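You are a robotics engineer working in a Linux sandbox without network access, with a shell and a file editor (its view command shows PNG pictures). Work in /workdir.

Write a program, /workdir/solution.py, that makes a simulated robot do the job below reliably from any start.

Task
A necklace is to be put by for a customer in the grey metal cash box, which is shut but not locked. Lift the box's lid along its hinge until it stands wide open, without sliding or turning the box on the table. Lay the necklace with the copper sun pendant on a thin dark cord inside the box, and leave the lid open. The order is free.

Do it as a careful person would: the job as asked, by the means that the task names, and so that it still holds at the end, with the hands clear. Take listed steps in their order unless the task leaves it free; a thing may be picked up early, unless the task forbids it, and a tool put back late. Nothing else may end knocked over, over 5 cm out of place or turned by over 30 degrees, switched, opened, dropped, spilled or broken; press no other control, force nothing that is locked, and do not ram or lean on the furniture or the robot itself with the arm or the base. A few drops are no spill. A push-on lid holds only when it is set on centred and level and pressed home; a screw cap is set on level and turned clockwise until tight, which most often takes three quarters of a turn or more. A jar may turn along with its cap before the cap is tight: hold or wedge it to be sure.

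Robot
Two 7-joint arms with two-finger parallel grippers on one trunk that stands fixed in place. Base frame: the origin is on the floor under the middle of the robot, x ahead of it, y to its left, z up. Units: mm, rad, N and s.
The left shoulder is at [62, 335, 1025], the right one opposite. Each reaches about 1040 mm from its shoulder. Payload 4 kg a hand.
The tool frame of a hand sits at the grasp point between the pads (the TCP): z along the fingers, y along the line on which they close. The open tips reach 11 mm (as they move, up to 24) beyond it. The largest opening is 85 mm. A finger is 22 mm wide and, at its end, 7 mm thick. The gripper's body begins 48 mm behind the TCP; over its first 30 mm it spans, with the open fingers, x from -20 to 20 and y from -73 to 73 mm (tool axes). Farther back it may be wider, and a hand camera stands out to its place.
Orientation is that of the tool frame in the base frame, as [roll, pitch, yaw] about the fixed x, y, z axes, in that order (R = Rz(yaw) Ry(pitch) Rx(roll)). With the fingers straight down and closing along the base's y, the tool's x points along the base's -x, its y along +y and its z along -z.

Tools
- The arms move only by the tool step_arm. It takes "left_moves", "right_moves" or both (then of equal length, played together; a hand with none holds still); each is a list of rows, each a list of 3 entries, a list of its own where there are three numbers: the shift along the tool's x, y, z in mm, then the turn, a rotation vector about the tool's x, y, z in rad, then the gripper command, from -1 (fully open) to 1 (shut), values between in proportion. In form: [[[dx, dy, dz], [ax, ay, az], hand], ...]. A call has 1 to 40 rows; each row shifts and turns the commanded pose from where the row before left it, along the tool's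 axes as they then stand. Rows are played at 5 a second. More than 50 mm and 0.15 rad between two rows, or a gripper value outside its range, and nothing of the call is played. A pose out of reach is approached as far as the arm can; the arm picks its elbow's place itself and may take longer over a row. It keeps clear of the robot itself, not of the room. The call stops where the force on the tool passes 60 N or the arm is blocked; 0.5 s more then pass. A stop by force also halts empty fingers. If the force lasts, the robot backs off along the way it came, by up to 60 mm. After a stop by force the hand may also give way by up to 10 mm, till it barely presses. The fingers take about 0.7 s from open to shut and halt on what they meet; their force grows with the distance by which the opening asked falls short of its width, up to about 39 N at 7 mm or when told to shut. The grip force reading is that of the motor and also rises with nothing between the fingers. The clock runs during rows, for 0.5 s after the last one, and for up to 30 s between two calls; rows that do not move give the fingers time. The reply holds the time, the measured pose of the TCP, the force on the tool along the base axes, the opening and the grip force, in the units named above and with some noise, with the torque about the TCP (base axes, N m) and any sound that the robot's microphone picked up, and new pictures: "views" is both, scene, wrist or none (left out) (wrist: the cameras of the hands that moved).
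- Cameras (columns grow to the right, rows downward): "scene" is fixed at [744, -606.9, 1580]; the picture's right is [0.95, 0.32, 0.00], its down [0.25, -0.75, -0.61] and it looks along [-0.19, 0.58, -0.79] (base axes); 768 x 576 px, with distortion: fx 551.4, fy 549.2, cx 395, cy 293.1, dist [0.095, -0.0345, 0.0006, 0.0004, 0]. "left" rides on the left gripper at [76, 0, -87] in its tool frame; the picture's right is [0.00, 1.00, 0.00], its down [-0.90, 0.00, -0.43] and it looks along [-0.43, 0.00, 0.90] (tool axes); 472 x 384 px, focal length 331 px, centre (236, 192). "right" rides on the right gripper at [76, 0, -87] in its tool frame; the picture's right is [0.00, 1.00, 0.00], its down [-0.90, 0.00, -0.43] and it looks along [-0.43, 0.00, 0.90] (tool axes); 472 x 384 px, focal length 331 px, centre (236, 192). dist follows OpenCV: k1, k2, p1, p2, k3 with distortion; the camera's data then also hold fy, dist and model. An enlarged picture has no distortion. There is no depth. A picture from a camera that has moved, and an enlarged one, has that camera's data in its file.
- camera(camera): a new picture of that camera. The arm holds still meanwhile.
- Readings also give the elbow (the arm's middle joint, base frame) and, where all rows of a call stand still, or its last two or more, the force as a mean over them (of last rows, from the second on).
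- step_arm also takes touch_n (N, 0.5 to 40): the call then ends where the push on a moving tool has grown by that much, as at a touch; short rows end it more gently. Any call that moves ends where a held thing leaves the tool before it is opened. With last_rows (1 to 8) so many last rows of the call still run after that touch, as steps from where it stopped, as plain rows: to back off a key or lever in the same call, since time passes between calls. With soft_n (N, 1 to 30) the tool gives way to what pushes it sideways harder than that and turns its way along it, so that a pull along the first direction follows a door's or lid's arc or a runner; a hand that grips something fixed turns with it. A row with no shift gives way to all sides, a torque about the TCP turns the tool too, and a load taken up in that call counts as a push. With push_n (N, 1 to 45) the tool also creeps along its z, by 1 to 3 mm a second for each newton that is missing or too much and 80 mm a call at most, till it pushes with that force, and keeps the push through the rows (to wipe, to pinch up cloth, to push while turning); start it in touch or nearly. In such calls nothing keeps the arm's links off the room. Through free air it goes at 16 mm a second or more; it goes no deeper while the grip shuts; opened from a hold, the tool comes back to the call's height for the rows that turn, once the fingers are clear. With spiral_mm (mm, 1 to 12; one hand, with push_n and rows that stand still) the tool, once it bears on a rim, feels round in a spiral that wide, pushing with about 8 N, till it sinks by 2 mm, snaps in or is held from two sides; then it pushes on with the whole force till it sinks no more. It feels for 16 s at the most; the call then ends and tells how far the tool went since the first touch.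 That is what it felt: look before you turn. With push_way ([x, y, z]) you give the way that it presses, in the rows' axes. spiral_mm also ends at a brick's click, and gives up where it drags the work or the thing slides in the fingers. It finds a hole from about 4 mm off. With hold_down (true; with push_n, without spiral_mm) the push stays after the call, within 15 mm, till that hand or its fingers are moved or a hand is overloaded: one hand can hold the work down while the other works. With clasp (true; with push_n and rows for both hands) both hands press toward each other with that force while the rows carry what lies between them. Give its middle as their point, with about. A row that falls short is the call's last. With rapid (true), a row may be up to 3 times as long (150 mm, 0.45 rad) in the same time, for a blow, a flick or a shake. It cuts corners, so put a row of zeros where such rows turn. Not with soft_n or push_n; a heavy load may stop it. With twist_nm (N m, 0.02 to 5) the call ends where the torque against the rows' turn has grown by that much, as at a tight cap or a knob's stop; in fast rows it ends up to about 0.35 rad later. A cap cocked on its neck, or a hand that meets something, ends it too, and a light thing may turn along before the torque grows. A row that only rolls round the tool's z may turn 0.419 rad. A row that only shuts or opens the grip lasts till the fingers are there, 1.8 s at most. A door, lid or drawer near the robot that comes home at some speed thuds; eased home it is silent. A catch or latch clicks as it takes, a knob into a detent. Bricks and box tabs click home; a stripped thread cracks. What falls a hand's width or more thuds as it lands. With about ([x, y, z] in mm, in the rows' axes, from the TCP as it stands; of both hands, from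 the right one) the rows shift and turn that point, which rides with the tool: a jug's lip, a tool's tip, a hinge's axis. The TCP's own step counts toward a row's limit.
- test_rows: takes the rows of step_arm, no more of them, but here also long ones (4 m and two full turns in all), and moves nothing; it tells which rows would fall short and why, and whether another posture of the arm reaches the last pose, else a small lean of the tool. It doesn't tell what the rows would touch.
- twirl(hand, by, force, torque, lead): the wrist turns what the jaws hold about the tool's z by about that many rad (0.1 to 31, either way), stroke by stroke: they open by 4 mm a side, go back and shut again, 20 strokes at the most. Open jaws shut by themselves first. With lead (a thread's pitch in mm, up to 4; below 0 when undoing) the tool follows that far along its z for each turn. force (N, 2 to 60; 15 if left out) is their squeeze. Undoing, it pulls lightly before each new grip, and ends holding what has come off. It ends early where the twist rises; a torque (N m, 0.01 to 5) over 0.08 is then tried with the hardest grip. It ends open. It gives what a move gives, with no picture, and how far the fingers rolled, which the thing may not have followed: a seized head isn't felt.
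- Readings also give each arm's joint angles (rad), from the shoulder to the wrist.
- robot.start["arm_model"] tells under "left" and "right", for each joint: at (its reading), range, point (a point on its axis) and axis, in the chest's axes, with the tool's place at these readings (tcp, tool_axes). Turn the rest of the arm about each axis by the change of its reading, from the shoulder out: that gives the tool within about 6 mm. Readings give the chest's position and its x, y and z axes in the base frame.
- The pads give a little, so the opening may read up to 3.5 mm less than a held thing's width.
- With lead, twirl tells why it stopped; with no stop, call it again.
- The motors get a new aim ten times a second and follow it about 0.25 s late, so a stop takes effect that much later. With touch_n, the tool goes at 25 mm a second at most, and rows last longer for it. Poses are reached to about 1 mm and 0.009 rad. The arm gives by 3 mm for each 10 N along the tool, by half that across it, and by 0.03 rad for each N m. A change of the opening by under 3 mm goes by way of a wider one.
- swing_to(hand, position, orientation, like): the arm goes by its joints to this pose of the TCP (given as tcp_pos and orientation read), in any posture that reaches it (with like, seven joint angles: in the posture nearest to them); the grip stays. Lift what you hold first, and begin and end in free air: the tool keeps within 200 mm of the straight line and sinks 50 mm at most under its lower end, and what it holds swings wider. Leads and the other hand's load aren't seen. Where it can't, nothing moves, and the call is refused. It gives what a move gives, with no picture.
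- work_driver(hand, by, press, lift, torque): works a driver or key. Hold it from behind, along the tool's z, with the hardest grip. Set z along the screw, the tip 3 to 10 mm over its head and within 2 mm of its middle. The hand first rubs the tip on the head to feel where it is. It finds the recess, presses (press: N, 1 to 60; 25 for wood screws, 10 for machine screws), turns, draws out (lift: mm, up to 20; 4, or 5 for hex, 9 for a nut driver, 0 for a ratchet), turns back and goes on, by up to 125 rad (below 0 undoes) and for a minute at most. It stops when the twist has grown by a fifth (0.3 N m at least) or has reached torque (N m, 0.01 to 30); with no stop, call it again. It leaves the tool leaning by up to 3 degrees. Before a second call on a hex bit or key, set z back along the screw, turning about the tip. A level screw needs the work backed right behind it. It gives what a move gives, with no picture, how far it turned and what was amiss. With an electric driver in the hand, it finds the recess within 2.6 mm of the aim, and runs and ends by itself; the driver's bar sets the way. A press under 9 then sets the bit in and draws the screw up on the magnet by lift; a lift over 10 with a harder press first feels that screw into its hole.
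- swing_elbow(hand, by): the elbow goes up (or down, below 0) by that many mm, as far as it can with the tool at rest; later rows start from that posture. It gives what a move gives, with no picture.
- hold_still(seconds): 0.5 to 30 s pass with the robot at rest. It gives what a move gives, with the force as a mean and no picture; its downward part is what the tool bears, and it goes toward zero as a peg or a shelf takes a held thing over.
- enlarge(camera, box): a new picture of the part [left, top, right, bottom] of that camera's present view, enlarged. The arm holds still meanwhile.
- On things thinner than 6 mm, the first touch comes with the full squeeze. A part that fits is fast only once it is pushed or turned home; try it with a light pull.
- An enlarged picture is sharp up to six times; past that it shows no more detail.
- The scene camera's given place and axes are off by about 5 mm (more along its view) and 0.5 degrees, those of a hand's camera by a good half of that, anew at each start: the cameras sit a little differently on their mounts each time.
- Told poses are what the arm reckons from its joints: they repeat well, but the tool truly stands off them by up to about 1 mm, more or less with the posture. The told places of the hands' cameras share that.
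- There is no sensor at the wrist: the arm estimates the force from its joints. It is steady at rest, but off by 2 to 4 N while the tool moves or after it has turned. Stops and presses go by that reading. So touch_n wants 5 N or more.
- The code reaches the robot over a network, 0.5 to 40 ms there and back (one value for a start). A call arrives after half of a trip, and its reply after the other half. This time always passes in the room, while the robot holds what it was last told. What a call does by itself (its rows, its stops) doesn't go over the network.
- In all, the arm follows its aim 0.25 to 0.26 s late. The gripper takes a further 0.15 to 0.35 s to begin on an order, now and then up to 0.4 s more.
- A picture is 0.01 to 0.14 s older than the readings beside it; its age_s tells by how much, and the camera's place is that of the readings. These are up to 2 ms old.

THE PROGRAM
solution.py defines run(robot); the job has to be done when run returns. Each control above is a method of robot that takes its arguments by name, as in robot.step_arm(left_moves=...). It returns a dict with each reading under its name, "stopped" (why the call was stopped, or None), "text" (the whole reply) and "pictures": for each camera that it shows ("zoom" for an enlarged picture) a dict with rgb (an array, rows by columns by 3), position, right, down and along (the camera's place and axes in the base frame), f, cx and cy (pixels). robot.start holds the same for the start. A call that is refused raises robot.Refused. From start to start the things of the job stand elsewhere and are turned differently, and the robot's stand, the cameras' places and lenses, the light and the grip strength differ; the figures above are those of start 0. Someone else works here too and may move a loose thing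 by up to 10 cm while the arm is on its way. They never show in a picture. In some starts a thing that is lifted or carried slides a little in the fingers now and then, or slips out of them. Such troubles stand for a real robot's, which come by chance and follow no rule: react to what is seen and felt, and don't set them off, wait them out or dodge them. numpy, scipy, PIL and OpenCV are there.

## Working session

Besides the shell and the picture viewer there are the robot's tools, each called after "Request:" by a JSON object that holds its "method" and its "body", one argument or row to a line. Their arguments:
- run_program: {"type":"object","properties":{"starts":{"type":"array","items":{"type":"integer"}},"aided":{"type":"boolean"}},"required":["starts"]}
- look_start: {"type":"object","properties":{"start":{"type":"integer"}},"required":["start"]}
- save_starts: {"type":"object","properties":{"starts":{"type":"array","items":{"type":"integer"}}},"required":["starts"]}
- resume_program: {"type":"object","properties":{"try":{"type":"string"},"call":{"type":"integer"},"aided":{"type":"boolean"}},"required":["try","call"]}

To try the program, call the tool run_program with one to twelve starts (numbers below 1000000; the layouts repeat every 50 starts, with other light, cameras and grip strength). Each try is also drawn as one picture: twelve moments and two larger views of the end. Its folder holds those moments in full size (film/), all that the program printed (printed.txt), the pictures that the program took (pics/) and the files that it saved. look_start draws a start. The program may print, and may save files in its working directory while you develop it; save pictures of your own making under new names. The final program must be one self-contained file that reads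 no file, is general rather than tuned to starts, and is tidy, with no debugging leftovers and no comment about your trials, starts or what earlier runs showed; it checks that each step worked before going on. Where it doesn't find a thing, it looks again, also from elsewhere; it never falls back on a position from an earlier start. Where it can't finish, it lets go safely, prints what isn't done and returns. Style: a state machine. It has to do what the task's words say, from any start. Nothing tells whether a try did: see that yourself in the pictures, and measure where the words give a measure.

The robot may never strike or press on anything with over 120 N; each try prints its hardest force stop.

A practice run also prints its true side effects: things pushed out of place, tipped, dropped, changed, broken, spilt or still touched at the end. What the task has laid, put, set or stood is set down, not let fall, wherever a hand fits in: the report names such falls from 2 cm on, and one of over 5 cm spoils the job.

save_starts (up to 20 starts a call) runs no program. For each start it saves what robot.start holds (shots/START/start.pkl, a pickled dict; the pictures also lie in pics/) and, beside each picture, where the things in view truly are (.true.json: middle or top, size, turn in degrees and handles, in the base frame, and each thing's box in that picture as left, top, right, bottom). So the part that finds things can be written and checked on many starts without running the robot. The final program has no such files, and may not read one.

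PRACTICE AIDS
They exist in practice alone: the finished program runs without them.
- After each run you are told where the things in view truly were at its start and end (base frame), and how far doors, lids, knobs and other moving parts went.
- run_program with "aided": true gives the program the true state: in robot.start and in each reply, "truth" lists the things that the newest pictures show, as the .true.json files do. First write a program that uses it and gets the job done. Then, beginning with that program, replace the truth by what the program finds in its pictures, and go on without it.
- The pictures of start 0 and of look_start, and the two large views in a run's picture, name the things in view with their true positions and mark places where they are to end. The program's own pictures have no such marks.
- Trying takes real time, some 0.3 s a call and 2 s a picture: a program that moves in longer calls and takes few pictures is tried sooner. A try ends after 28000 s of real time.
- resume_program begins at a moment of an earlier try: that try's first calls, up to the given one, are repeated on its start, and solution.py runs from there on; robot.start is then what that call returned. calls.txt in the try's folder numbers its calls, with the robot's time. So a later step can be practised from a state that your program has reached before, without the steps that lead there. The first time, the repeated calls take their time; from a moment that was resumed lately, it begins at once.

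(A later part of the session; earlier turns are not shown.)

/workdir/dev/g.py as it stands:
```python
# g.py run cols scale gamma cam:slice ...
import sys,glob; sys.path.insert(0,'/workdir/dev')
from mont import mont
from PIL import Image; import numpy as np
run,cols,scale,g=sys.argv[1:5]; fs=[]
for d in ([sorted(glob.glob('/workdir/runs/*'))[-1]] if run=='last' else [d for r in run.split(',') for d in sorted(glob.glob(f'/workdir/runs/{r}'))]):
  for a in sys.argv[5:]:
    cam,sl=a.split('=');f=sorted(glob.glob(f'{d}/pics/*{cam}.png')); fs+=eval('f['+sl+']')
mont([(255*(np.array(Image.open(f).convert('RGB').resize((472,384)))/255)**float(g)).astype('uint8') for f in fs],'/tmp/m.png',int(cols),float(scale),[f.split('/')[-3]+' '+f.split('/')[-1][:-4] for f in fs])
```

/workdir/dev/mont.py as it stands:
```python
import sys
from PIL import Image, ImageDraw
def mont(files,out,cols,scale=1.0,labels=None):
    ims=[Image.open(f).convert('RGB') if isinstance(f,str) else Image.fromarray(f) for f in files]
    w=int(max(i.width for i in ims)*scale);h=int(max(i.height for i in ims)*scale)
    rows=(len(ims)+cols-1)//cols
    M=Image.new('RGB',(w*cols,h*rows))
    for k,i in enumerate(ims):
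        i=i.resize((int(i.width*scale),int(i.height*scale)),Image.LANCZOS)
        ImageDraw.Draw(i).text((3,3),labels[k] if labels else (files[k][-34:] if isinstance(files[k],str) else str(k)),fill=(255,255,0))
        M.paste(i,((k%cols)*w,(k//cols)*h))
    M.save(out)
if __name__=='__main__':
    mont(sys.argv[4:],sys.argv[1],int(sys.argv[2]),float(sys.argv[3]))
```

Request:
{"method": "run_program", "body": {
  "starts": [8,3,17,24]
}}

```text
start 8: the program ran to its end; ended at 119 s after 66 calls; force stops 0; side effects: sun cord was dropped, not set down; copper sun necklace was let fall 5 cm into its place; picture: runs/041_start8/film.png
truly, at the start (base frame, mm): lid of the cash box middle [789.0, -227.0, 828.0], turned to -0.0 degrees (shut 0.0, open 100.0); copper sun necklace middle [791.0, 334.0, 753.0], turned -90.0 degrees; cash box middle [785.0, -227.0, 777.0], turned -86.0 degrees; turquoise shell pendant middle [680.0, 132.0, 757.0], turned -90.0 degrees; drop charm middle [677.0, 163.0, 756.0], turned -90.0 degrees; green stone pendant middle [681.0, 185.0, 759.0], turned -90.0 degrees; dolphin charm middle [686.0, 153.0, 756.0], turned -90.0 degrees; malachite sun pendant middle [685.0, 78.0, 758.0], turned -90.0 degrees; cash box key middle [719.0, -239.0, 785.0], turned to 90.0 degrees (shut 0.0, open 90.0); shell charm middle [702.0, 148.0, 756.0], turned -90.0 degrees; linen liner middle [702.0, 150.0, 753.0], turned -90.0 degrees; lapis sun pendant middle [685.0, 23.0, 758.0], turned -90.0 degrees; seahorse charm middle [709.0, 158.0, 758.0], turned -90.0 degrees; copper sun charm middle [716.0, 135.0, 758.0], turned -90.0 degrees; linen liner middle [702.0, 48.0, 754.0], turned -90.0 degrees
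truly, at the end (base frame, mm): lid of the cash box middle [902.0, -220.0, 878.0], turned to 100.0 degrees (shut 0.0, open 100.0); copper sun necklace middle [849.0, -144.0, 788.0], turned -9.0 degrees; open cash box top [791.0, -227.0, 753.0], turned -86.0 degrees; cash box middle [786.0, -227.0, 777.0], turned -86.0 degrees; cash box key middle [719.0, -239.0, 785.0], turned to 90.0 degrees (shut 0.0, open 90.0); lapis sun pendant middle [685.0, 23.0, 758.0], turned -90.0 degrees; linen liner middle [702.0, 48.0, 754.0], turned -90.0 degrees; garnet sun pendant middle [725.0, 50.0, 758.0], turned -90.0 degrees; malachite sun pendant middle [685.0, 78.0, 758.0], turned -90.0 degrees; jewellery brush middle [940.0, -240.0, 767.0], turned -90.0 degrees; linen liner middle [811.0, 48.0, 754.0], turned -90.0 degrees; turquoise wrapped pendant middle [922.0, -323.0, 754.0], turned -90.0 degrees; fish bead middle [726.0, 112.0, 757.0], turned -90.0 degrees; rose quartz sun pendant middle [789.0, 79.0, 758.0], turned -90.0 degrees; amethyst sun pendant middle [829.0, 50.0, 758.0], turned -90.0 degrees; turquoise shell pendant middle [680.0, 132.0, 757.0], turned -90.0 degrees
truly, parts that move: lid of the cash box turns from 0 (shut) to 100 (open) degrees: -0 at the start, -0 to 100 on the way, 100 at the end; cash box key turns from 0 (shut) to 90 (open) degrees: 90 at the start, 90 to 90 on the way, 90 at the end; start key of the ultrasonic cleaner slides from 0 (shut) to 2 (open) mm: -0 at the start, -0 to -0 on the way, -0 at the end; lid of the ultrasonic cleaner turns from 0 (shut) to 100 (open) degrees: -0 at the start, -0 to -0 on the way, -0 at the end
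  box [ 791.2 -228.7  751.1    3.2] 0.9 1.42
  near lip 1.2 0.8 3.0
  lid 100 0.92 2.8
  scores [2.17, 1.52, 1.51]
  necklace [747.9 326.3 751.5] -12
  scores [2.36, 1.7, 1.35]
  again [747.7 326.2 751.5] 1.88 0.53
  lifted 2.7
  taken 2.7 0.0 None
  hang [0.27000001072883606, 0.15000000596046448, 0.4699999988079071] [-103.4  -20.8  -27.5]
  lay 0.71 15 True

start 3: the program ran to its end; ended at 116 s after 66 calls; force stops 0; side effects: none; picture: runs/041_start3/film.png
truly, at the start (base frame, mm): lid of the cash box middle [688.0, -373.0, 828.0], turned to -0.0 degrees (shut 0.0, open 100.0); copper sun necklace middle [741.0, 284.0, 753.0], turned -90.0 degrees; cash box middle [689.0, -377.0, 777.0], turned 12.0 degrees; turquoise shell pendant middle [630.0, 82.0, 757.0], turned -90.0 degrees; drop charm middle [627.0, 113.0, 756.0], turned -90.0 degrees; green stone pendant middle [631.0, 135.0, 759.0], turned -90.0 degrees; dolphin charm middle [636.0, 103.0, 756.0], turned -90.0 degrees; malachite sun pendant middle [635.0, 28.0, 758.0], turned -90.0 degrees; shell charm middle [652.0, 98.0, 756.0], turned -90.0 degrees; linen liner middle [652.0, 100.0, 753.0], turned -90.0 degrees; seahorse charm middle [659.0, 108.0, 758.0], turned -90.0 degrees; lapis sun pendant middle [635.0, -27.0, 758.0], turned -90.0 degrees; copper sun charm middle [666.0, 85.0, 758.0], turned -90.0 degrees; linen liner middle [652.0, -2.0, 754.0], turned -90.0 degrees; fish bead middle [676.0, 62.0, 757.0], turned -90.0 degrees; lapis pendant middle [672.0, 132.0, 758.0], turned -90.0 degrees
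truly, at the end (base frame, mm): lid of the cash box middle [664.0, -262.0, 878.0], turned to 100.0 degrees (shut 0.0, open 100.0); copper sun necklace middle [690.0, -384.0, 757.0], turned -77.0 degrees; open cash box top [687.0, -371.0, 753.0], turned 12.0 degrees; cash box middle [688.0, -375.0, 777.0], turned 12.0 degrees; cash box key middle [708.0, -440.0, 785.0], turned to 90.0 degrees (shut 0.0, open 90.0); turquoise wrapped pendant middle [872.0, -373.0, 754.0], turned -90.0 degrees; jewellery brush middle [890.0, -290.0, 767.0], turned -90.0 degrees; garnet wrapped pendant middle [876.0, -491.0, 754.0], turned -90.0 degrees; water jug middle [960.0, -435.0, 822.0], turned 110.0 degrees; lapis sun pendant middle [635.0, -27.0, 758.0], turned -90.0 degrees; rose quartz wrapped pendant middle [870.0, -520.0, 754.0], turned -90.0 degrees; linen liner middle [652.0, -2.0, 754.0], turned -90.0 degrees; malachite sun pendant middle [635.0, 28.0, 758.0], turned -90.0 degrees; garnet sun pendant middle [675.0, 0.0, 758.0], turned -90.0 degrees; polish tin lid middle [978.0, -285.0, 771.0], turned -90.0 degrees; metal polish tin middle [978.0, -285.0, 761.0], turned -90.0 degrees
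truly, parts that move: lid of the cash box turns from 0 (shut) to 100 (open) degrees: -0 at the start, -0 to 100 on the way, 100 at the end; cash box key turns from 0 (shut) to 90 (open) degrees: 90 at the start, 90 to 90 on the way, 90 at the end; start key of the ultrasonic cleaner slides from 0 (shut) to 2 (open) mm: -0 at the start, -0 to -0 on the way, -0 at the end
  box [ 686.9 -370.8  750.5    4.9] 0.93 1.52
  near handle 0.0 0.86 0.4
  grip 7.5
  lid 100 0.78 4.0
  scores [2.11, 1.37, 1.25]
  necklace [697.7 274.7 751.5] -12
  scores [2.31, 1.68, 1.31]
  again [697.5 274.7 751.5] 0.23 1.36
  lifted 2.7
  taken 2.7 0.0 None
  hang [0.4099999964237213, 0.4300000071525574, 0.41999998688697815] [-104.3    4.7  -22.5]
  lay -0.01 30 True

start 17: the program ran to its end; ended at 113 s after 67 calls; force stops 0; side effects: none; picture: runs/041_start17/film.png
truly, at the start (base frame, mm): lid of the cash box middle [729.0, -231.0, 828.0], turned to -0.0 degrees (shut 0.0, open 100.0); copper sun necklace middle [791.0, 284.0, 753.0], turned -90.0 degrees; cash box middle [726.0, -230.0, 777.0], turned -106.0 degrees; cash box key middle [659.0, -219.0, 785.0], turned to 90.0 degrees (shut 0.0, open 90.0); turquoise shell pendant middle [680.0, 82.0, 757.0], turned -90.0 degrees; drop charm middle [677.0, 113.0, 756.0], turned -90.0 degrees; green stone pendant middle [681.0, 135.0, 759.0], turned -90.0 degrees; dolphin charm middle [686.0, 103.0, 756.0], turned -90.0 degrees; malachite sun pendant middle [685.0, 28.0, 758.0], turned -90.0 degrees; shell charm middle [702.0, 98.0, 756.0], turned -90.0 degrees; linen liner middle [702.0, 100.0, 753.0], turned -90.0 degrees; seahorse charm middle [709.0, 108.0, 758.0], turned -90.0 degrees; lapis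 sun pendant middle [685.0, -27.0, 758.0], turned -90.0 degrees; copper sun charm middle [716.0, 85.0, 758.0], turned -90.0 degrees; copper bangle middle [697.0, 200.0, 756.0], turned -90.0 degrees; linen liner middle [702.0, -2.0, 754.0], turned -90.0 degrees
truly, at the end (base frame, mm): lid of the cash box middle [838.0, -261.0, 878.0], turned to 100.0 degrees (shut 0.0, open 100.0); copper sun necklace middle [765.0, -236.0, 757.0], turned 154.0 degrees; open cash box top [731.0, -231.0, 753.0], turned -106.0 degrees; cash box middle [726.0, -230.0, 777.0], turned -106.0 degrees; cash box key middle [660.0, -219.0, 785.0], turned to 90.0 degrees (shut 0.0, open 90.0); lapis sun pendant middle [685.0, -27.0, 758.0], turned -90.0 degrees; linen liner middle [702.0, -2.0, 754.0], turned -90.0 degrees; garnet sun pendant middle [725.0, 0.0, 758.0], turned -90.0 degrees; malachite sun pendant middle [685.0, 28.0, 758.0], turned -90.0 degrees; malachite stone charm middle [695.0, 67.0, 757.0], turned -90.0 degrees; fish bead middle [726.0, 62.0, 757.0], turned -90.0 degrees; turquoise shell pendant middle [680.0, 82.0, 757.0], turned -90.0 degrees; copper sun charm middle [716.0, 85.0, 758.0], turned -90.0 degrees; rose quartz sun pendant middle [789.0, 29.0, 758.0], turned -90.0 degrees; enamel charm middle [741.0, 78.0, 756.0], turned -90.0 degrees; shell charm middle [702.0, 98.0, 756.0], turned -90.0 degrees
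truly, parts that move: lid of the cash box turns from 0 (shut) to 100 (open) degrees: -0 at the start, -0 to 100 on the way, 100 at the end; cash box key turns from 0 (shut) to 90 (open) degrees: 90 at the start, 90 to 90 on the way, 90 at the end
  box [ 729.3 -230.4  750.4    2.9] 0.93 1.22
  near lip 1.2 0.83 1.8
  lid 100 0.9 2.6
  scores [2.35, 1.69, 1.57]
  necklace [749.4 274.9 751.5] -12
  scores [2.46, 1.74, 1.51]
  again [749.2 275.  751.5] 0.6 1.3
  lifted 2.5
  taken 2.5 0.0 None
  hang [0.18000000715255737, 0.4000000059604645, 0.5299999713897705] [-98.6  -1.4 -57.5]
  lay 0.25 10 True

start 24: the program ran to its end; ended at 110 s after 68 calls; force stops 0; side effects: none; picture: runs/041_start24/film.png
truly, at the start (base frame, mm): lid of the cash box middle [684.0, -289.0, 828.0], turned to -0.0 degrees (shut 0.0, open 100.0); copper sun necklace middle [741.0, 284.0, 753.0], turned -90.0 degrees; cash box middle [684.0, -285.0, 777.0], turned 177.0 degrees; malachite sun pendant middle [635.0, 28.0, 758.0], turned -90.0 degrees; turquoise shell pendant middle [630.0, 82.0, 757.0], turned -90.0 degrees; lapis sun pendant middle [635.0, -27.0, 758.0], turned -90.0 degrees; drop charm middle [627.0, 113.0, 756.0], turned -90.0 degrees; dolphin charm middle [636.0, 103.0, 756.0], turned -90.0 degrees; linen liner middle [652.0, -2.0, 754.0], turned -90.0 degrees; shell charm middle [652.0, 98.0, 756.0], turned -90.0 degrees; green stone pendant middle [631.0, 135.0, 759.0], turned -90.0 degrees; fish bead middle [676.0, 62.0, 757.0], turned -90.0 degrees; copper sun charm middle [666.0, 86.0, 758.0], turned -90.0 degrees; linen liner middle [652.0, 100.0, 753.0], turned -90.0 degrees; seahorse charm middle [659.0, 108.0, 758.0], turned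 -90.0 degrees; garnet sun pendant middle [675.0, 0.0, 758.0], turned -90.0 degrees
truly, at the end (base frame, mm): lid of the cash box middle [677.0, -403.0, 878.0], turned to 100.0 degrees (shut 0.0, open 100.0); copper sun necklace middle [672.0, -285.0, 757.0], turned -60.0 degrees; open cash box top [683.0, -292.0, 753.0], turned 177.0 degrees; cash box middle [684.0, -287.0, 777.0], turned 177.0 degrees; cash box key middle [681.0, -219.0, 785.0], turned to 90.0 degrees (shut 0.0, open 90.0); jewellery brush middle [890.0, -290.0, 767.0], turned -90.0 degrees; turquoise wrapped pendant middle [872.0, -372.0, 754.0], turned -90.0 degrees; lapis sun pendant middle [635.0, -27.0, 758.0], turned -90.0 degrees; linen liner middle [652.0, -2.0, 754.0], turned -90.0 degrees; water jug middle [960.0, -435.0, 822.0], turned 110.0 degrees; malachite sun pendant middle [635.0, 28.0, 758.0], turned -90.0 degrees; garnet sun pendant middle [675.0, 0.0, 758.0], turned -90.0 degrees; polish tin lid middle [978.0, -285.0, 771.0], turned -90.0 degrees; linen liner middle [761.0, -2.0, 754.0], turned -90.0 degrees; metal polish tin middle [978.0, -285.0, 761.0], turned -90.0 degrees; amethyst sun pendant middle [779.0, 0.0, 758.0], turned -90.0 degrees
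truly, parts that move: lid of the cash box turns from 0 (shut) to 100 (open) degrees: -0 at the start, -0 to 100 on the way, 100 at the end; cash box key turns from 0 (shut) to 90 (open) degrees: 90 at the start, 90 to 90 on the way, 90 at the end
  box [ 685.1 -290.   751.6    1.5] 0.94 1.39
  near handle 0.25 0.79 0.3
  grip 8.0
  lid 100 0.93 4.5
  scores [2.44, 1.55, 1.38]
  necklace [697.3 275.7 751.5] -12
  scores [2.4, 1.7, 1.45]
  again [696.6 275.4 751.5] 0.25 1.41
  lifted 2.8
  taken 2.8 0.0 None
  hang [0.3400000035762787, 0.4399999976158142, 0.5] [-102.    -0.6  -35. ]
  lay 0.1 20 True
```

```bash
cd /workdir && python3 dev/g.py '041*' 5 .72 .8 left=-3::2 right=-2:-1 zoom=-1: right=-1:
```

```text
(no output)
```

View /tmp/m.png

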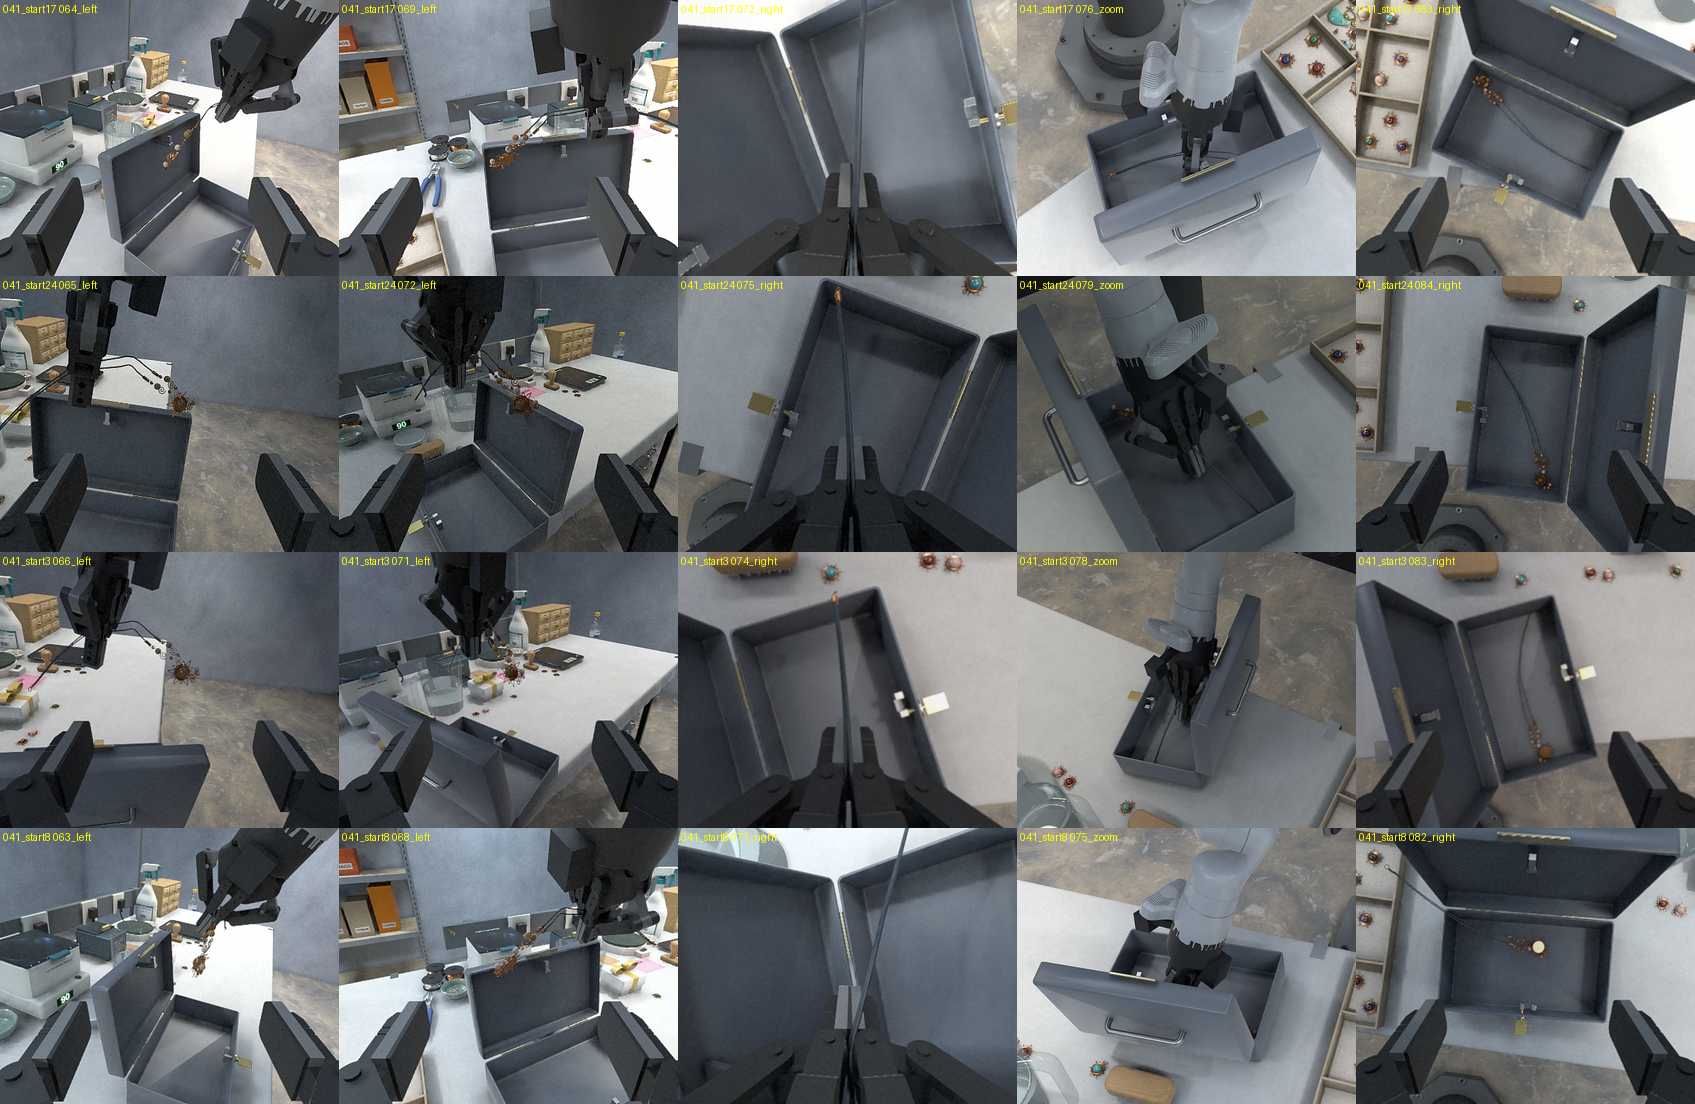

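```bash
cd /workdir; ls; ls src dev runs; wc -l src/*.py; cat src/a_base.py src/b_view.py src/c_arm.py
```

```text
__pycache__
dev
pics
runs
shots
solution.py
src
start0
dev:
build.sh
crop.py
dbg.py
g.py
geo.py
kin.py
last.sh
lib0.py
mont.py
rt.py
t_box.py
t_cal.py
t_neck.py
t_plan.py
tab.py
trial.py
vis.py
x1.py
x2.py
x3.py
x4.py
x5.py

runs:
002_start0
003_start0
004_start0
006_start16
007_start16
008_start16
009_start16
010_start16
011_start16
012_start16
013_start16
014_start16
015_start4
016_start4
017_start4
018_start4
019_start4
020_start4
021_start4
022_start4
023_start4
024_start4
025_start4
026_start4
027_start4
028_start4
028_start8
029_start4
030_start4
031_start1
031_start22
031_start3
032_start22
033_start22
034_start22
035_start22
036_start11
036_start23
036_start8
037_start8
038_start0
038_start14
038_start3
038_start8
039_start8
040_start8
041_start17
041_start24
041_start3
041_start8

src:
a_base.py
b_view.py
c_arm.py
d_box.py
e_seebox.py
f_necklace.py
g_plan.py
h_job.py
   47 src/a_base.py
  151 src/b_view.py
  201 src/c_arm.py
   49 src/d_box.py
  143 src/e_seebox.py
  134 src/f_necklace.py
  163 src/g_plan.py
  201 src/h_job.py
 1089 total
"""Open the cash box and lay the copper sun necklace in it.

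Units are mm, rad and N, in the robot's base frame unless said otherwise.
"""
import itertools
from dataclasses import dataclass
from functools import cached_property

import cv2
import numpy as np
from scipy.optimize import least_squares
from scipy.spatial.transform import Rotation

AHEAD, LEFT, UP = np.eye(3)
DEG = np.pi / 180


# ---------------------------------------------------------------- geometry

def unit(v):
    v = np.asarray(v, float)
    return v / np.maximum(np.linalg.norm(v, axis=-1, keepdims=True), 1e-9)


def rotation(vector):
    return cv2.Rodrigues(np.array(vector, float))[0]


def rotation_vector(matrix):
    return Rotation.from_matrix(matrix).as_rotvec()


def heading(angle):
    return np.array([np.cos(angle), np.sin(angle), 0.0])


def tool_frame(z, x):
    """Tool axes with the fingers along z and the camera on the side of x."""
    z = unit(z)
    x = unit(x - z * np.dot(x, z))
    return np.column_stack([x, np.cross(z, x), z])


def finger_reach(opening):
    """How far the fingertips stand beyond the TCP; they swing on 57 mm links."""
    return np.sqrt(57.15 ** 2 - (opening / 2 - 6) ** 2) - 33.0


# ---------------------------------------------------------------- pictures

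def sample(image, pixels):
    """The image's values at the pixels; zero outside of it."""
    flat = np.asarray(pixels, np.float32).reshape(-1, 2)
    rows = np.pad(flat, ((0, 512 - len(flat) % 512), (0, 0))).reshape(-1, 512, 2)
    values = cv2.remap(image, rows, None, cv2.INTER_LINEAR).reshape((-1,) + image.shape[2:])
    return values[:len(flat)].reshape(np.shape(pixels)[:-1] + image.shape[2:])


class View:
    """A picture with its camera, corrected by the error of the camera's mount."""

    def __init__(self, picture, mount=None, hands=()):
        self.picture = picture
        self.rgb = np.asarray(picture['rgb'], np.float32)
        self.size = np.array(self.rgb.shape[1::-1])
        self.focal = np.array([picture['f'], picture.get('fy', picture['f'])])
        self.centre = np.array([picture['cx'], picture['cy']]) - 0.5
        self.hands = hands
        self.log = np.log(self.rgb + 12)
        self.remount(np.zeros(6) if mount is None else mount)

    def remount(self, mount):
        axes = np.array([self.picture[k] for k in ('right', 'down', 'along')], float)
        self.position = np.asarray(self.picture['position'], float) + mount[:3] @ axes
        self.axes = rotation(mount[3:]).T @ axes

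    def depth(self, points):
        return (points - self.position) @ self.axes[2]

    def project(self, points):
        local = (np.asarray(points, float) - self.position) @ self.axes.T
        flat = local[..., :2] / np.maximum(local[..., 2:], 1.0)
        if 'dist' in self.picture:
            k1, k2, p1, p2, k3 = self.picture['dist']
            x, y = flat[..., 0], flat[..., 1]
            r = np.minimum(x * x + y * y, 1.5)
            gain = 1 + r * (k1 + r * (k2 + r * k3))
            flat = np.stack([x * gain + 2 * p1 * x * y + p2 * (r + 2 * x * x),
                             y * gain + p1 * (r + 2 * y * y) + 2 * p2 * x * y], -1)
        return self.centre + self.focal * flat

    def ray(self, pixel):
        return unit(np.append((np.asarray(pixel) - self.centre) / self.focal, 1) @ self.axes)

    @cached_property
    def free(self):
        """1 where no gripper hides the room."""
        mask = np.ones(self.rgb.shape[:2], np.uint8)
        for part in itertools.chain(*self.hands):
            seen = part[self.depth(part) > 15]
            if len(seen) > 2:
                cv2.fillConvexPoly(mask, cv2.convexHull(self.project(seen).round().astype(np.int32)), 0)
        return cv2.erode(mask, np.ones((5, 5), np.uint8), borderValue=0).astype(np.float32)

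    @cached_property
    def tint(self):
        """Logarithmic colours, relative to those of the table, which is the brightest thing in view."""
        colours = self.log[self.free > 0]
        return self.log - np.median(colours[colours.sum(1) >= np.percentile(colours.sum(1), 80)], 0)

    def outline(self, lines, spacing):
        """Points on the visible outline of lines (from, to, radius, outward), and the outward way there."""
        points, outward = [], []
        for start, end, radius, side in lines:
            count = max(2, int(np.linalg.norm(end - start) / spacing + 0.01))
            along = start + np.outer((np.arange(count) + 0.5) / count, end - start)
            normal = unit(np.cross(end - start, start - self.position))
            normal = normal if normal @ side >= 0 else -normal
            points.append(along + radius * normal)
            outward.append(np.tile(np.concatenate([normal, unit(end - start)]), (count, 1)))
        return np.vstack(points), np.vstack(outward)

    def edge_pixels(self, points, ways):
        """Pixels of outline points, and the outline's outward normal in the picture."""
        pixels = self.project(points)
        normals = unit(self.project(points + ways[:, 3:]) - pixels)[:, ::-1] * [1, -1]
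        sign = np.sum((self.project(points + ways[:, :3]) - pixels) * normals, 1)
        return pixels, normals * np.where(sign < 0, -1, 1)[:, None]

    def find_edges(self, pixels, normals, reach, brighter_outside=False):
        """The strongest step within reach along each normal: its pixel and its strength."""
        steps = np.arange(-reach - 1, reach + 1.01, 0.5)
        tangents = normals[:, ::-1] * [1, -1]
        grid = (pixels[:, None, None] + steps[None, :, None, None] * normals[:, None, None]
                + np.array([-1.5, 0, 1.5])[None, None, :, None] * tangents[:, None, None])
        profile = sample(self.rgb, grid).mean((2, 3))
        rise = profile[:, 4:] - profile[:, :-4]
        rise = np.maximum(rise, 0) if brighter_outside else np.abs(rise)
        best = np.clip(rise.argmax(1), 1, rise.shape[1] - 2)
        low, top, high = (rise[np.arange(len(rise)), best + k] for k in (-1, 0, 1))
        fine = np.clip((high - low) / np.maximum(2 * (2 * top - low - high), 1e-3), -1, 1)
        strength = np.where(top >= np.maximum(low, high), top / (profile.mean(1) + 15), 0)
        return pixels + (steps[best + 2] + 0.5 * fine)[:, None] * normals, strength


def finger_lines(position, axes, opening):
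    """The edges of the two pads that a hand's own camera sees against the room."""
    tip, lines = finger_reach(opening), []
    for side in (-1, 1):
        inner, outer = side * opening / 2, side * (opening / 2 + 7)
        lines += [((6.5, inner, tip), (-6.5, inner, tip), 0, (0, -side, 1)),
                  ((-10, inner, tip - 5), (-10, inner, tip - 28), 0, (-1, -side, 0)),
                  ((7.8, inner + side, tip - 3), (7.8, outer - side, tip - 3), 3, (1, 0, 1))]
    return [(position + axes @ a, position + axes @ b, radius, axes @ out) for a, b, radius, out in lines]


def gripper_parts(position, axes, opening):
    """Corner points of convex pieces that enclose a gripper."""
    tip, half, parts = finger_reach(opening), opening / 2, []
    for side in (-1, 1):
        pad = [(half - 0.5, tip + 0.5), (half + 8, tip + 0.5), (half + 8, tip - 40), (half - 0.5, tip - 40)]
        back = [(half, tip - 8), (half + 8, tip - 8), (half + 15, tip - 16), (half + 20, tip - 40), (half, tip - 40)]
        links = [(half, tip - 36), (half + 22, tip - 34), (half / 2 + 54, -45), (half / 2 + 54, -60), (half / 2, -60)]
        for shape, width in ((pad, 11.5), (back, 9), (links, 20)):
            parts.append([(x, side * y, z) for x in (-width, width) for y, z in shape])
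    return [position + np.array(part) @ axes.T for part in parts]


def fit_mount(shots):
    """The error of a hand camera's mount, from where the pads show in (view, pad edges) pairs."""
    first, lines = shots[0]
    shade = cv2.GaussianBlur(np.mean([view.log.mean(2) for view, _ in shots], 0), (0, 0), 1.5)
    slope = np.dstack(np.gradient(shade)[::-1])
    first.remount(np.zeros(6))
    points, ways = first.outline(lines, 1.0)
    normals = first.edge_pixels(points, ways)[1]
    shifts = np.array(list(itertools.product(np.arange(-8, 8.1, 0.8), repeat=3)))
    rise = (sample(slope, first.project(points - (shifts @ first.axes)[:, None])) * normals).sum(2)
    mount = np.append(shifts[np.tanh(rise / 0.1).sum(1).argmax()], np.zeros(3))
    for reach in (3, 2):
        found = []
        for view, lines in shots:
            view.remount(mount)
            pixels, normals = view.edge_pixels(*view.outline(lines, 1.0))
            edges, strength = view.find_edges(pixels, normals, reach, brighter_outside=True)
            found.append((edges, normals, np.clip(strength / 0.4, 0, 1)))

        def misfit(guess):
            terms = [guess / [2.5, 2.5, 3.5, 0.002, 0.002, 0.004]]
            for (view, lines), (edges, normals, weight) in zip(shots, found):
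                view.remount(guess)
                off = ((view.project(view.outline(lines, 1.0)[0]) - edges) * normals).sum(1)
                terms.append(weight * np.arcsinh(off / 0.3) * 0.6 / np.sqrt(len(shots)))
            return np.concatenate(terms)

        mount = least_squares(misfit, mount, x_scale=[1, 1, 1, 0.01, 0.01, 0.01]).x
    return mount


# ---------------------------------------------------------------- arms

HAND_LENGTH = 310.0        # from the wrist's centre to the TCP
OPEN, SHUT = 85.0, 0.0


class Failed(Exception):
    """A step did not work out."""


class Chain:
    """The kinematics of one arm, for many postures at once."""

    def __init__(self, start, side):
        model = start['arm_model'][side]
        origin, chest = np.array(start['chest position']), np.array(start['chest axes'])
        self.rest, self.limits = np.array(model['at']), np.array(model['range']).T
        self.points, self.axes = model['point'] @ chest + origin, unit(model['axis'] @ chest)
        self.tcp, self.tool = model['tcp'] @ chest + origin, (model['tool_axes'] @ chest).T
        self.shoulder = self.points[1]

    def forward(self, postures):
        """TCP, tool axes, and a point and the axis of each joint."""
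        turn, shift, points, axes = np.eye(3)[None], np.zeros((len(postures), 3)), [], []
        for point, axis, angles in zip(self.points, self.axes, (postures - self.rest).T):
            points.append(turn @ point + shift)
            turn = turn @ Rotation.from_rotvec(np.outer(angles, axis)).as_matrix()
            axes.append(turn @ axis)
            shift = points[-1] - turn @ point
        return turn @ self.tcp + shift, turn @ self.tool, np.stack(points, 1), np.stack(axes, 1)

    def solve(self, postures, positions, tools, rounds):
        """Postures for the poses, drawn away from the joints' limits, and the room that they leave."""
        low, high = self.limits
        for _ in range(rounds):
            tcp, tool, points, axes = self.forward(postures)
            error = np.hstack([(positions - tcp) / 300, rotation_vector(tools @ tool.swapaxes(1, 2))])
            jacobian = np.dstack([np.cross(axes, tcp[:, None] - points) / 300, axes]).swapaxes(1, 2)
            inverse = np.linalg.solve(jacobian @ jacobian.swapaxes(1, 2) + 1e-3 * np.eye(6), jacobian)
            share = (2 * postures - low - high) / (high - low)
            wish = -0.3 * share * [0, 0, 1, 0, 0.2, 0, 0] - 0.15 * share ** 7
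            rest = error - np.einsum('nij,nj->ni', jacobian, wish)
            step = wish + np.einsum('nij,ni->nj', inverse, rest)
            postures = np.clip(postures + step / np.maximum(1, 2 * np.abs(step).max(1, keepdims=True)), low, high)
        room = np.minimum(postures - low - [0, 0, 0, 0.15, 0, 0, 0], high - postures).min(1)
        return postures, room - 10 * np.maximum(np.linalg.norm(error, axis=1) - 0.015, 0)

    def rate(self, paths, posture=None):
        """For each path of poses: the least room (rad) to a joint's limit, and the posture to begin in."""
        seeds = [posture] if posture is not None else [
            (self.rest[0], 0.7, 0, 1.4, 0, bend, roll) for bend in (1.0, -0.7) for roll in (-2, 0, 2)]
        postures, room, first = np.tile(seeds, (len(paths), 1)), np.inf, None
        for poses in zip(*paths):
            positions, tools = (np.repeat(part, len(seeds), 0) for part in zip(*poses))
            postures, here = self.solve(postures, positions, tools, 25 if first is None else 6)
            room = np.minimum(room, here)
            first = postures if first is None else first
        ease = (np.minimum(room, 0.3) - 0.02 * np.abs(first[:, [2, 4]]).sum(1)).reshape(len(paths), -1)
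        best = ease.argmax(1) + len(seeds) * np.arange(len(paths))
        return room[best], first[best]

    def within_reach(self, position, tool, longest=690.0):
        """The pose, leant about the TCP as little as lets the wrist be neither too near nor too far."""
        line = position - self.shoulder
        span = np.linalg.norm(line)
        wrist = np.linalg.norm(line - HAND_LENGTH * tool[:, 2])
        now, wanted = (np.arccos(np.clip((span ** 2 + HAND_LENGTH ** 2 - d ** 2) / (2 * span * HAND_LENGTH), -1, 1))
                       for d in (wrist, np.clip(wrist, 390, longest)))
        return position, rotation(unit(np.cross(line, tool[:, 2])) * (wanted - now)) @ tool


def between(first, last, step, turn):
    """Poses that lead from the first to the last in steps no longer than given."""
    shift, swing = last[0] - first[0], rotation_vector(first[1].T @ last[1])
    count = max(1, int(np.ceil(max(np.linalg.norm(shift) / step, np.linalg.norm(swing) / turn))))
    return [(first[0] + shift * k / count, first[1] @ rotation(swing * k / count)) for k in range(1, count + 1)]


class Arm:
    """One arm: its latest readings, its moves and its camera."""

    def __init__(self, robot, side):
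        self.robot, self.side, self.chain = robot, side, Chain(robot.start, side)
        self.read(robot.start)
        self.aim, self.width = self.pose, OPEN
        self.shots, self.mount = [], np.zeros(6)
        picture = self.look().picture
        self.eye = (picture['position'] - self.pose[0]) @ self.pose[1]
        self.gaze = picture['along'] @ self.pose[1]

    def read(self, reply):
        self.stopped = reply['stopped']
        reading = {key[len(self.side) + 1:]: value for key, value in reply.items() if key.startswith(self.side)}
        self.pose = np.array(reading['tcp_pos']), Rotation.from_euler('xyz', reading['orientation']).as_matrix()
        self.posture = np.array(reading['joint angles'])
        self.opening, self.squeeze = reading['opening'], reading['grasp_force']

    def rows(self, poses, step=40.0, turn=0.14):
        """Pairs of a row for step_arm and the pose that it leads to."""
        rows, (position, tool) = [], self.aim
        for goal in poses:
            for pose in between((position, tool), goal, step, turn):
                shift, swing = (pose[0] - position) @ tool, rotation_vector(tool.T @ pose[1])
                rows.append(([shift.tolist(), swing.tolist(), 1 - 2 * self.width / OPEN], pose))
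                position, tool = pose
        return rows

    def can_follow(self, poses):
        """Whether the robot itself finds the poses in reach from where it stands."""
        rows = [row for row, _ in self.rows(poses, 400, 1.0)]
        try:
            return 'every row is in reach' in self.robot.test_rows(**{self.side + '_moves': rows})['text']
        except self.robot.Refused:
            return False

    def attempt(self, poses, step=40.0, turn=0.14, pressing=False, **options):
        """Go through the poses; tells whether the last was reached without a stop."""
        rows = self.rows(poses, step, turn)
        for first in range(0, len(rows), 40):
            moves, aims = zip(*rows[first:first + 40])
            self.read(self.robot.step_arm(**{self.side + '_moves': list(moves)}, **options))
            off = max(np.linalg.norm(self.pose[0] - aims[-1][0]),
                      100 * np.linalg.norm(rotation_vector(self.pose[1].T @ aims[-1][1])))
            self.aim = self.pose if self.stopped or off > (12 if pressing else 1.8) else aims[-1]
            if self.stopped or off > 12:
                return False
        return True

    def move(self, poses, step=40.0, turn=0.14, **options):
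        if not self.attempt(poses, step, turn, **options):
            raise Failed(f'the {self.side} arm stopped: {self.stopped or "out of reach"}')

    def shifted(self, shift):
        return self.aim[0] + shift, self.aim[1]

    def grip(self, width, rows=3, pressing=False):
        self.width = width
        self.attempt([self.aim] * rows, pressing=pressing)

    def raised(self, pose, height):
        """The pose lifted to the height, within reach."""
        return self.chain.within_reach(pose[0] + UP * max(0, height - pose[0][2]), pose[1])

    def swing(self, pose, posture):
        """Go through free air to the pose, ending in the posture."""
        way = between(self.aim, pose, 80, 0.3)
        reached = self.posture[None]
        for position, tool in way:
            reached = self.chain.solve(reached, position[None], tool[None], 6)[0]
        if np.abs(reached - posture).max() < 0.6 and self.can_follow([pose]) and self.attempt([pose]):
            if np.abs(self.posture - posture).max() < 1.0:
                return
        try:
            self.read(self.robot.swing_to(hand=self.side, position=pose[0].tolist(), like=posture.tolist(),
                                          orientation=Rotation.from_matrix(pose[1]).as_euler('xyz').tolist()))
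        except self.robot.Refused as refusal:
            if not self.can_follow([pose]):
                raise Failed(f'the {self.side} arm cannot get there: {refusal}') from refusal
        self.aim = self.pose
        if self.stopped:
            raise Failed(f'the {self.side} arm stopped: {self.stopped}')
        self.move([pose])

    def travel(self, pose, height, posture=None):
        """Rise to the height, go over the pose and come down to it."""
        over = self.raised(pose, height)
        if posture is None:
            room, postures = self.chain.rate([[over, pose]])
            if room[0] < 0:
                raise Failed(f'the {self.side} arm cannot reach {pose[0].round()}')
        else:
            postures = self.chain.solve(posture[None], over[0][None], over[1][None], 12)[0]
        if np.linalg.norm(pose[0] - self.aim[0]) > 150 or np.abs(postures[0] - self.posture).max() > 1.0:
            if self.aim[0][2] < height - 5:
                self.move([self.raised(self.aim, height)])
            self.swing(over, postures[0])
        self.move([pose])

    def viewing_pose(self, target, offset):
        """The pose with the camera at that offset from the target, looking at it from beyond the hand."""
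        outward = unit((target - self.chain.shoulder) * [1, 1, 0])
        tool = tool_frame(-offset, outward + 5 * UP) @ tool_frame(self.gaze, AHEAD).T
        return self.chain.within_reach(target + offset - tool @ self.eye, tool)

    def look(self, others=()):
        """A new view from the hand's camera; the first ones with open fingers also fix its mount."""
        picture = self.robot.camera(camera=self.side)['pictures'][self.side]
        if self.opening > 80 and len(self.shots) < 4:
            self.shots.append((View(picture), finger_lines(*self.pose, self.opening)))
            self.mount = fit_mount(self.shots)
        return View(picture, self.mount, [gripper_parts(*arm.pose, arm.opening) for arm in (self, *others)])

    def enlarged(self, view, point, factor):
        """The part of the present view round the point, enlarged."""
        half = view.size / factor / 2
        middle = np.clip(view.project(point), half, view.size - half)
        box = np.concatenate([middle - half, middle + half]).round().astype(int).tolist()
        picture = self.robot.enlarge(camera=self.side, box=box)['pictures']['zoom']
        return View(picture, self.mount, view.hands)
```

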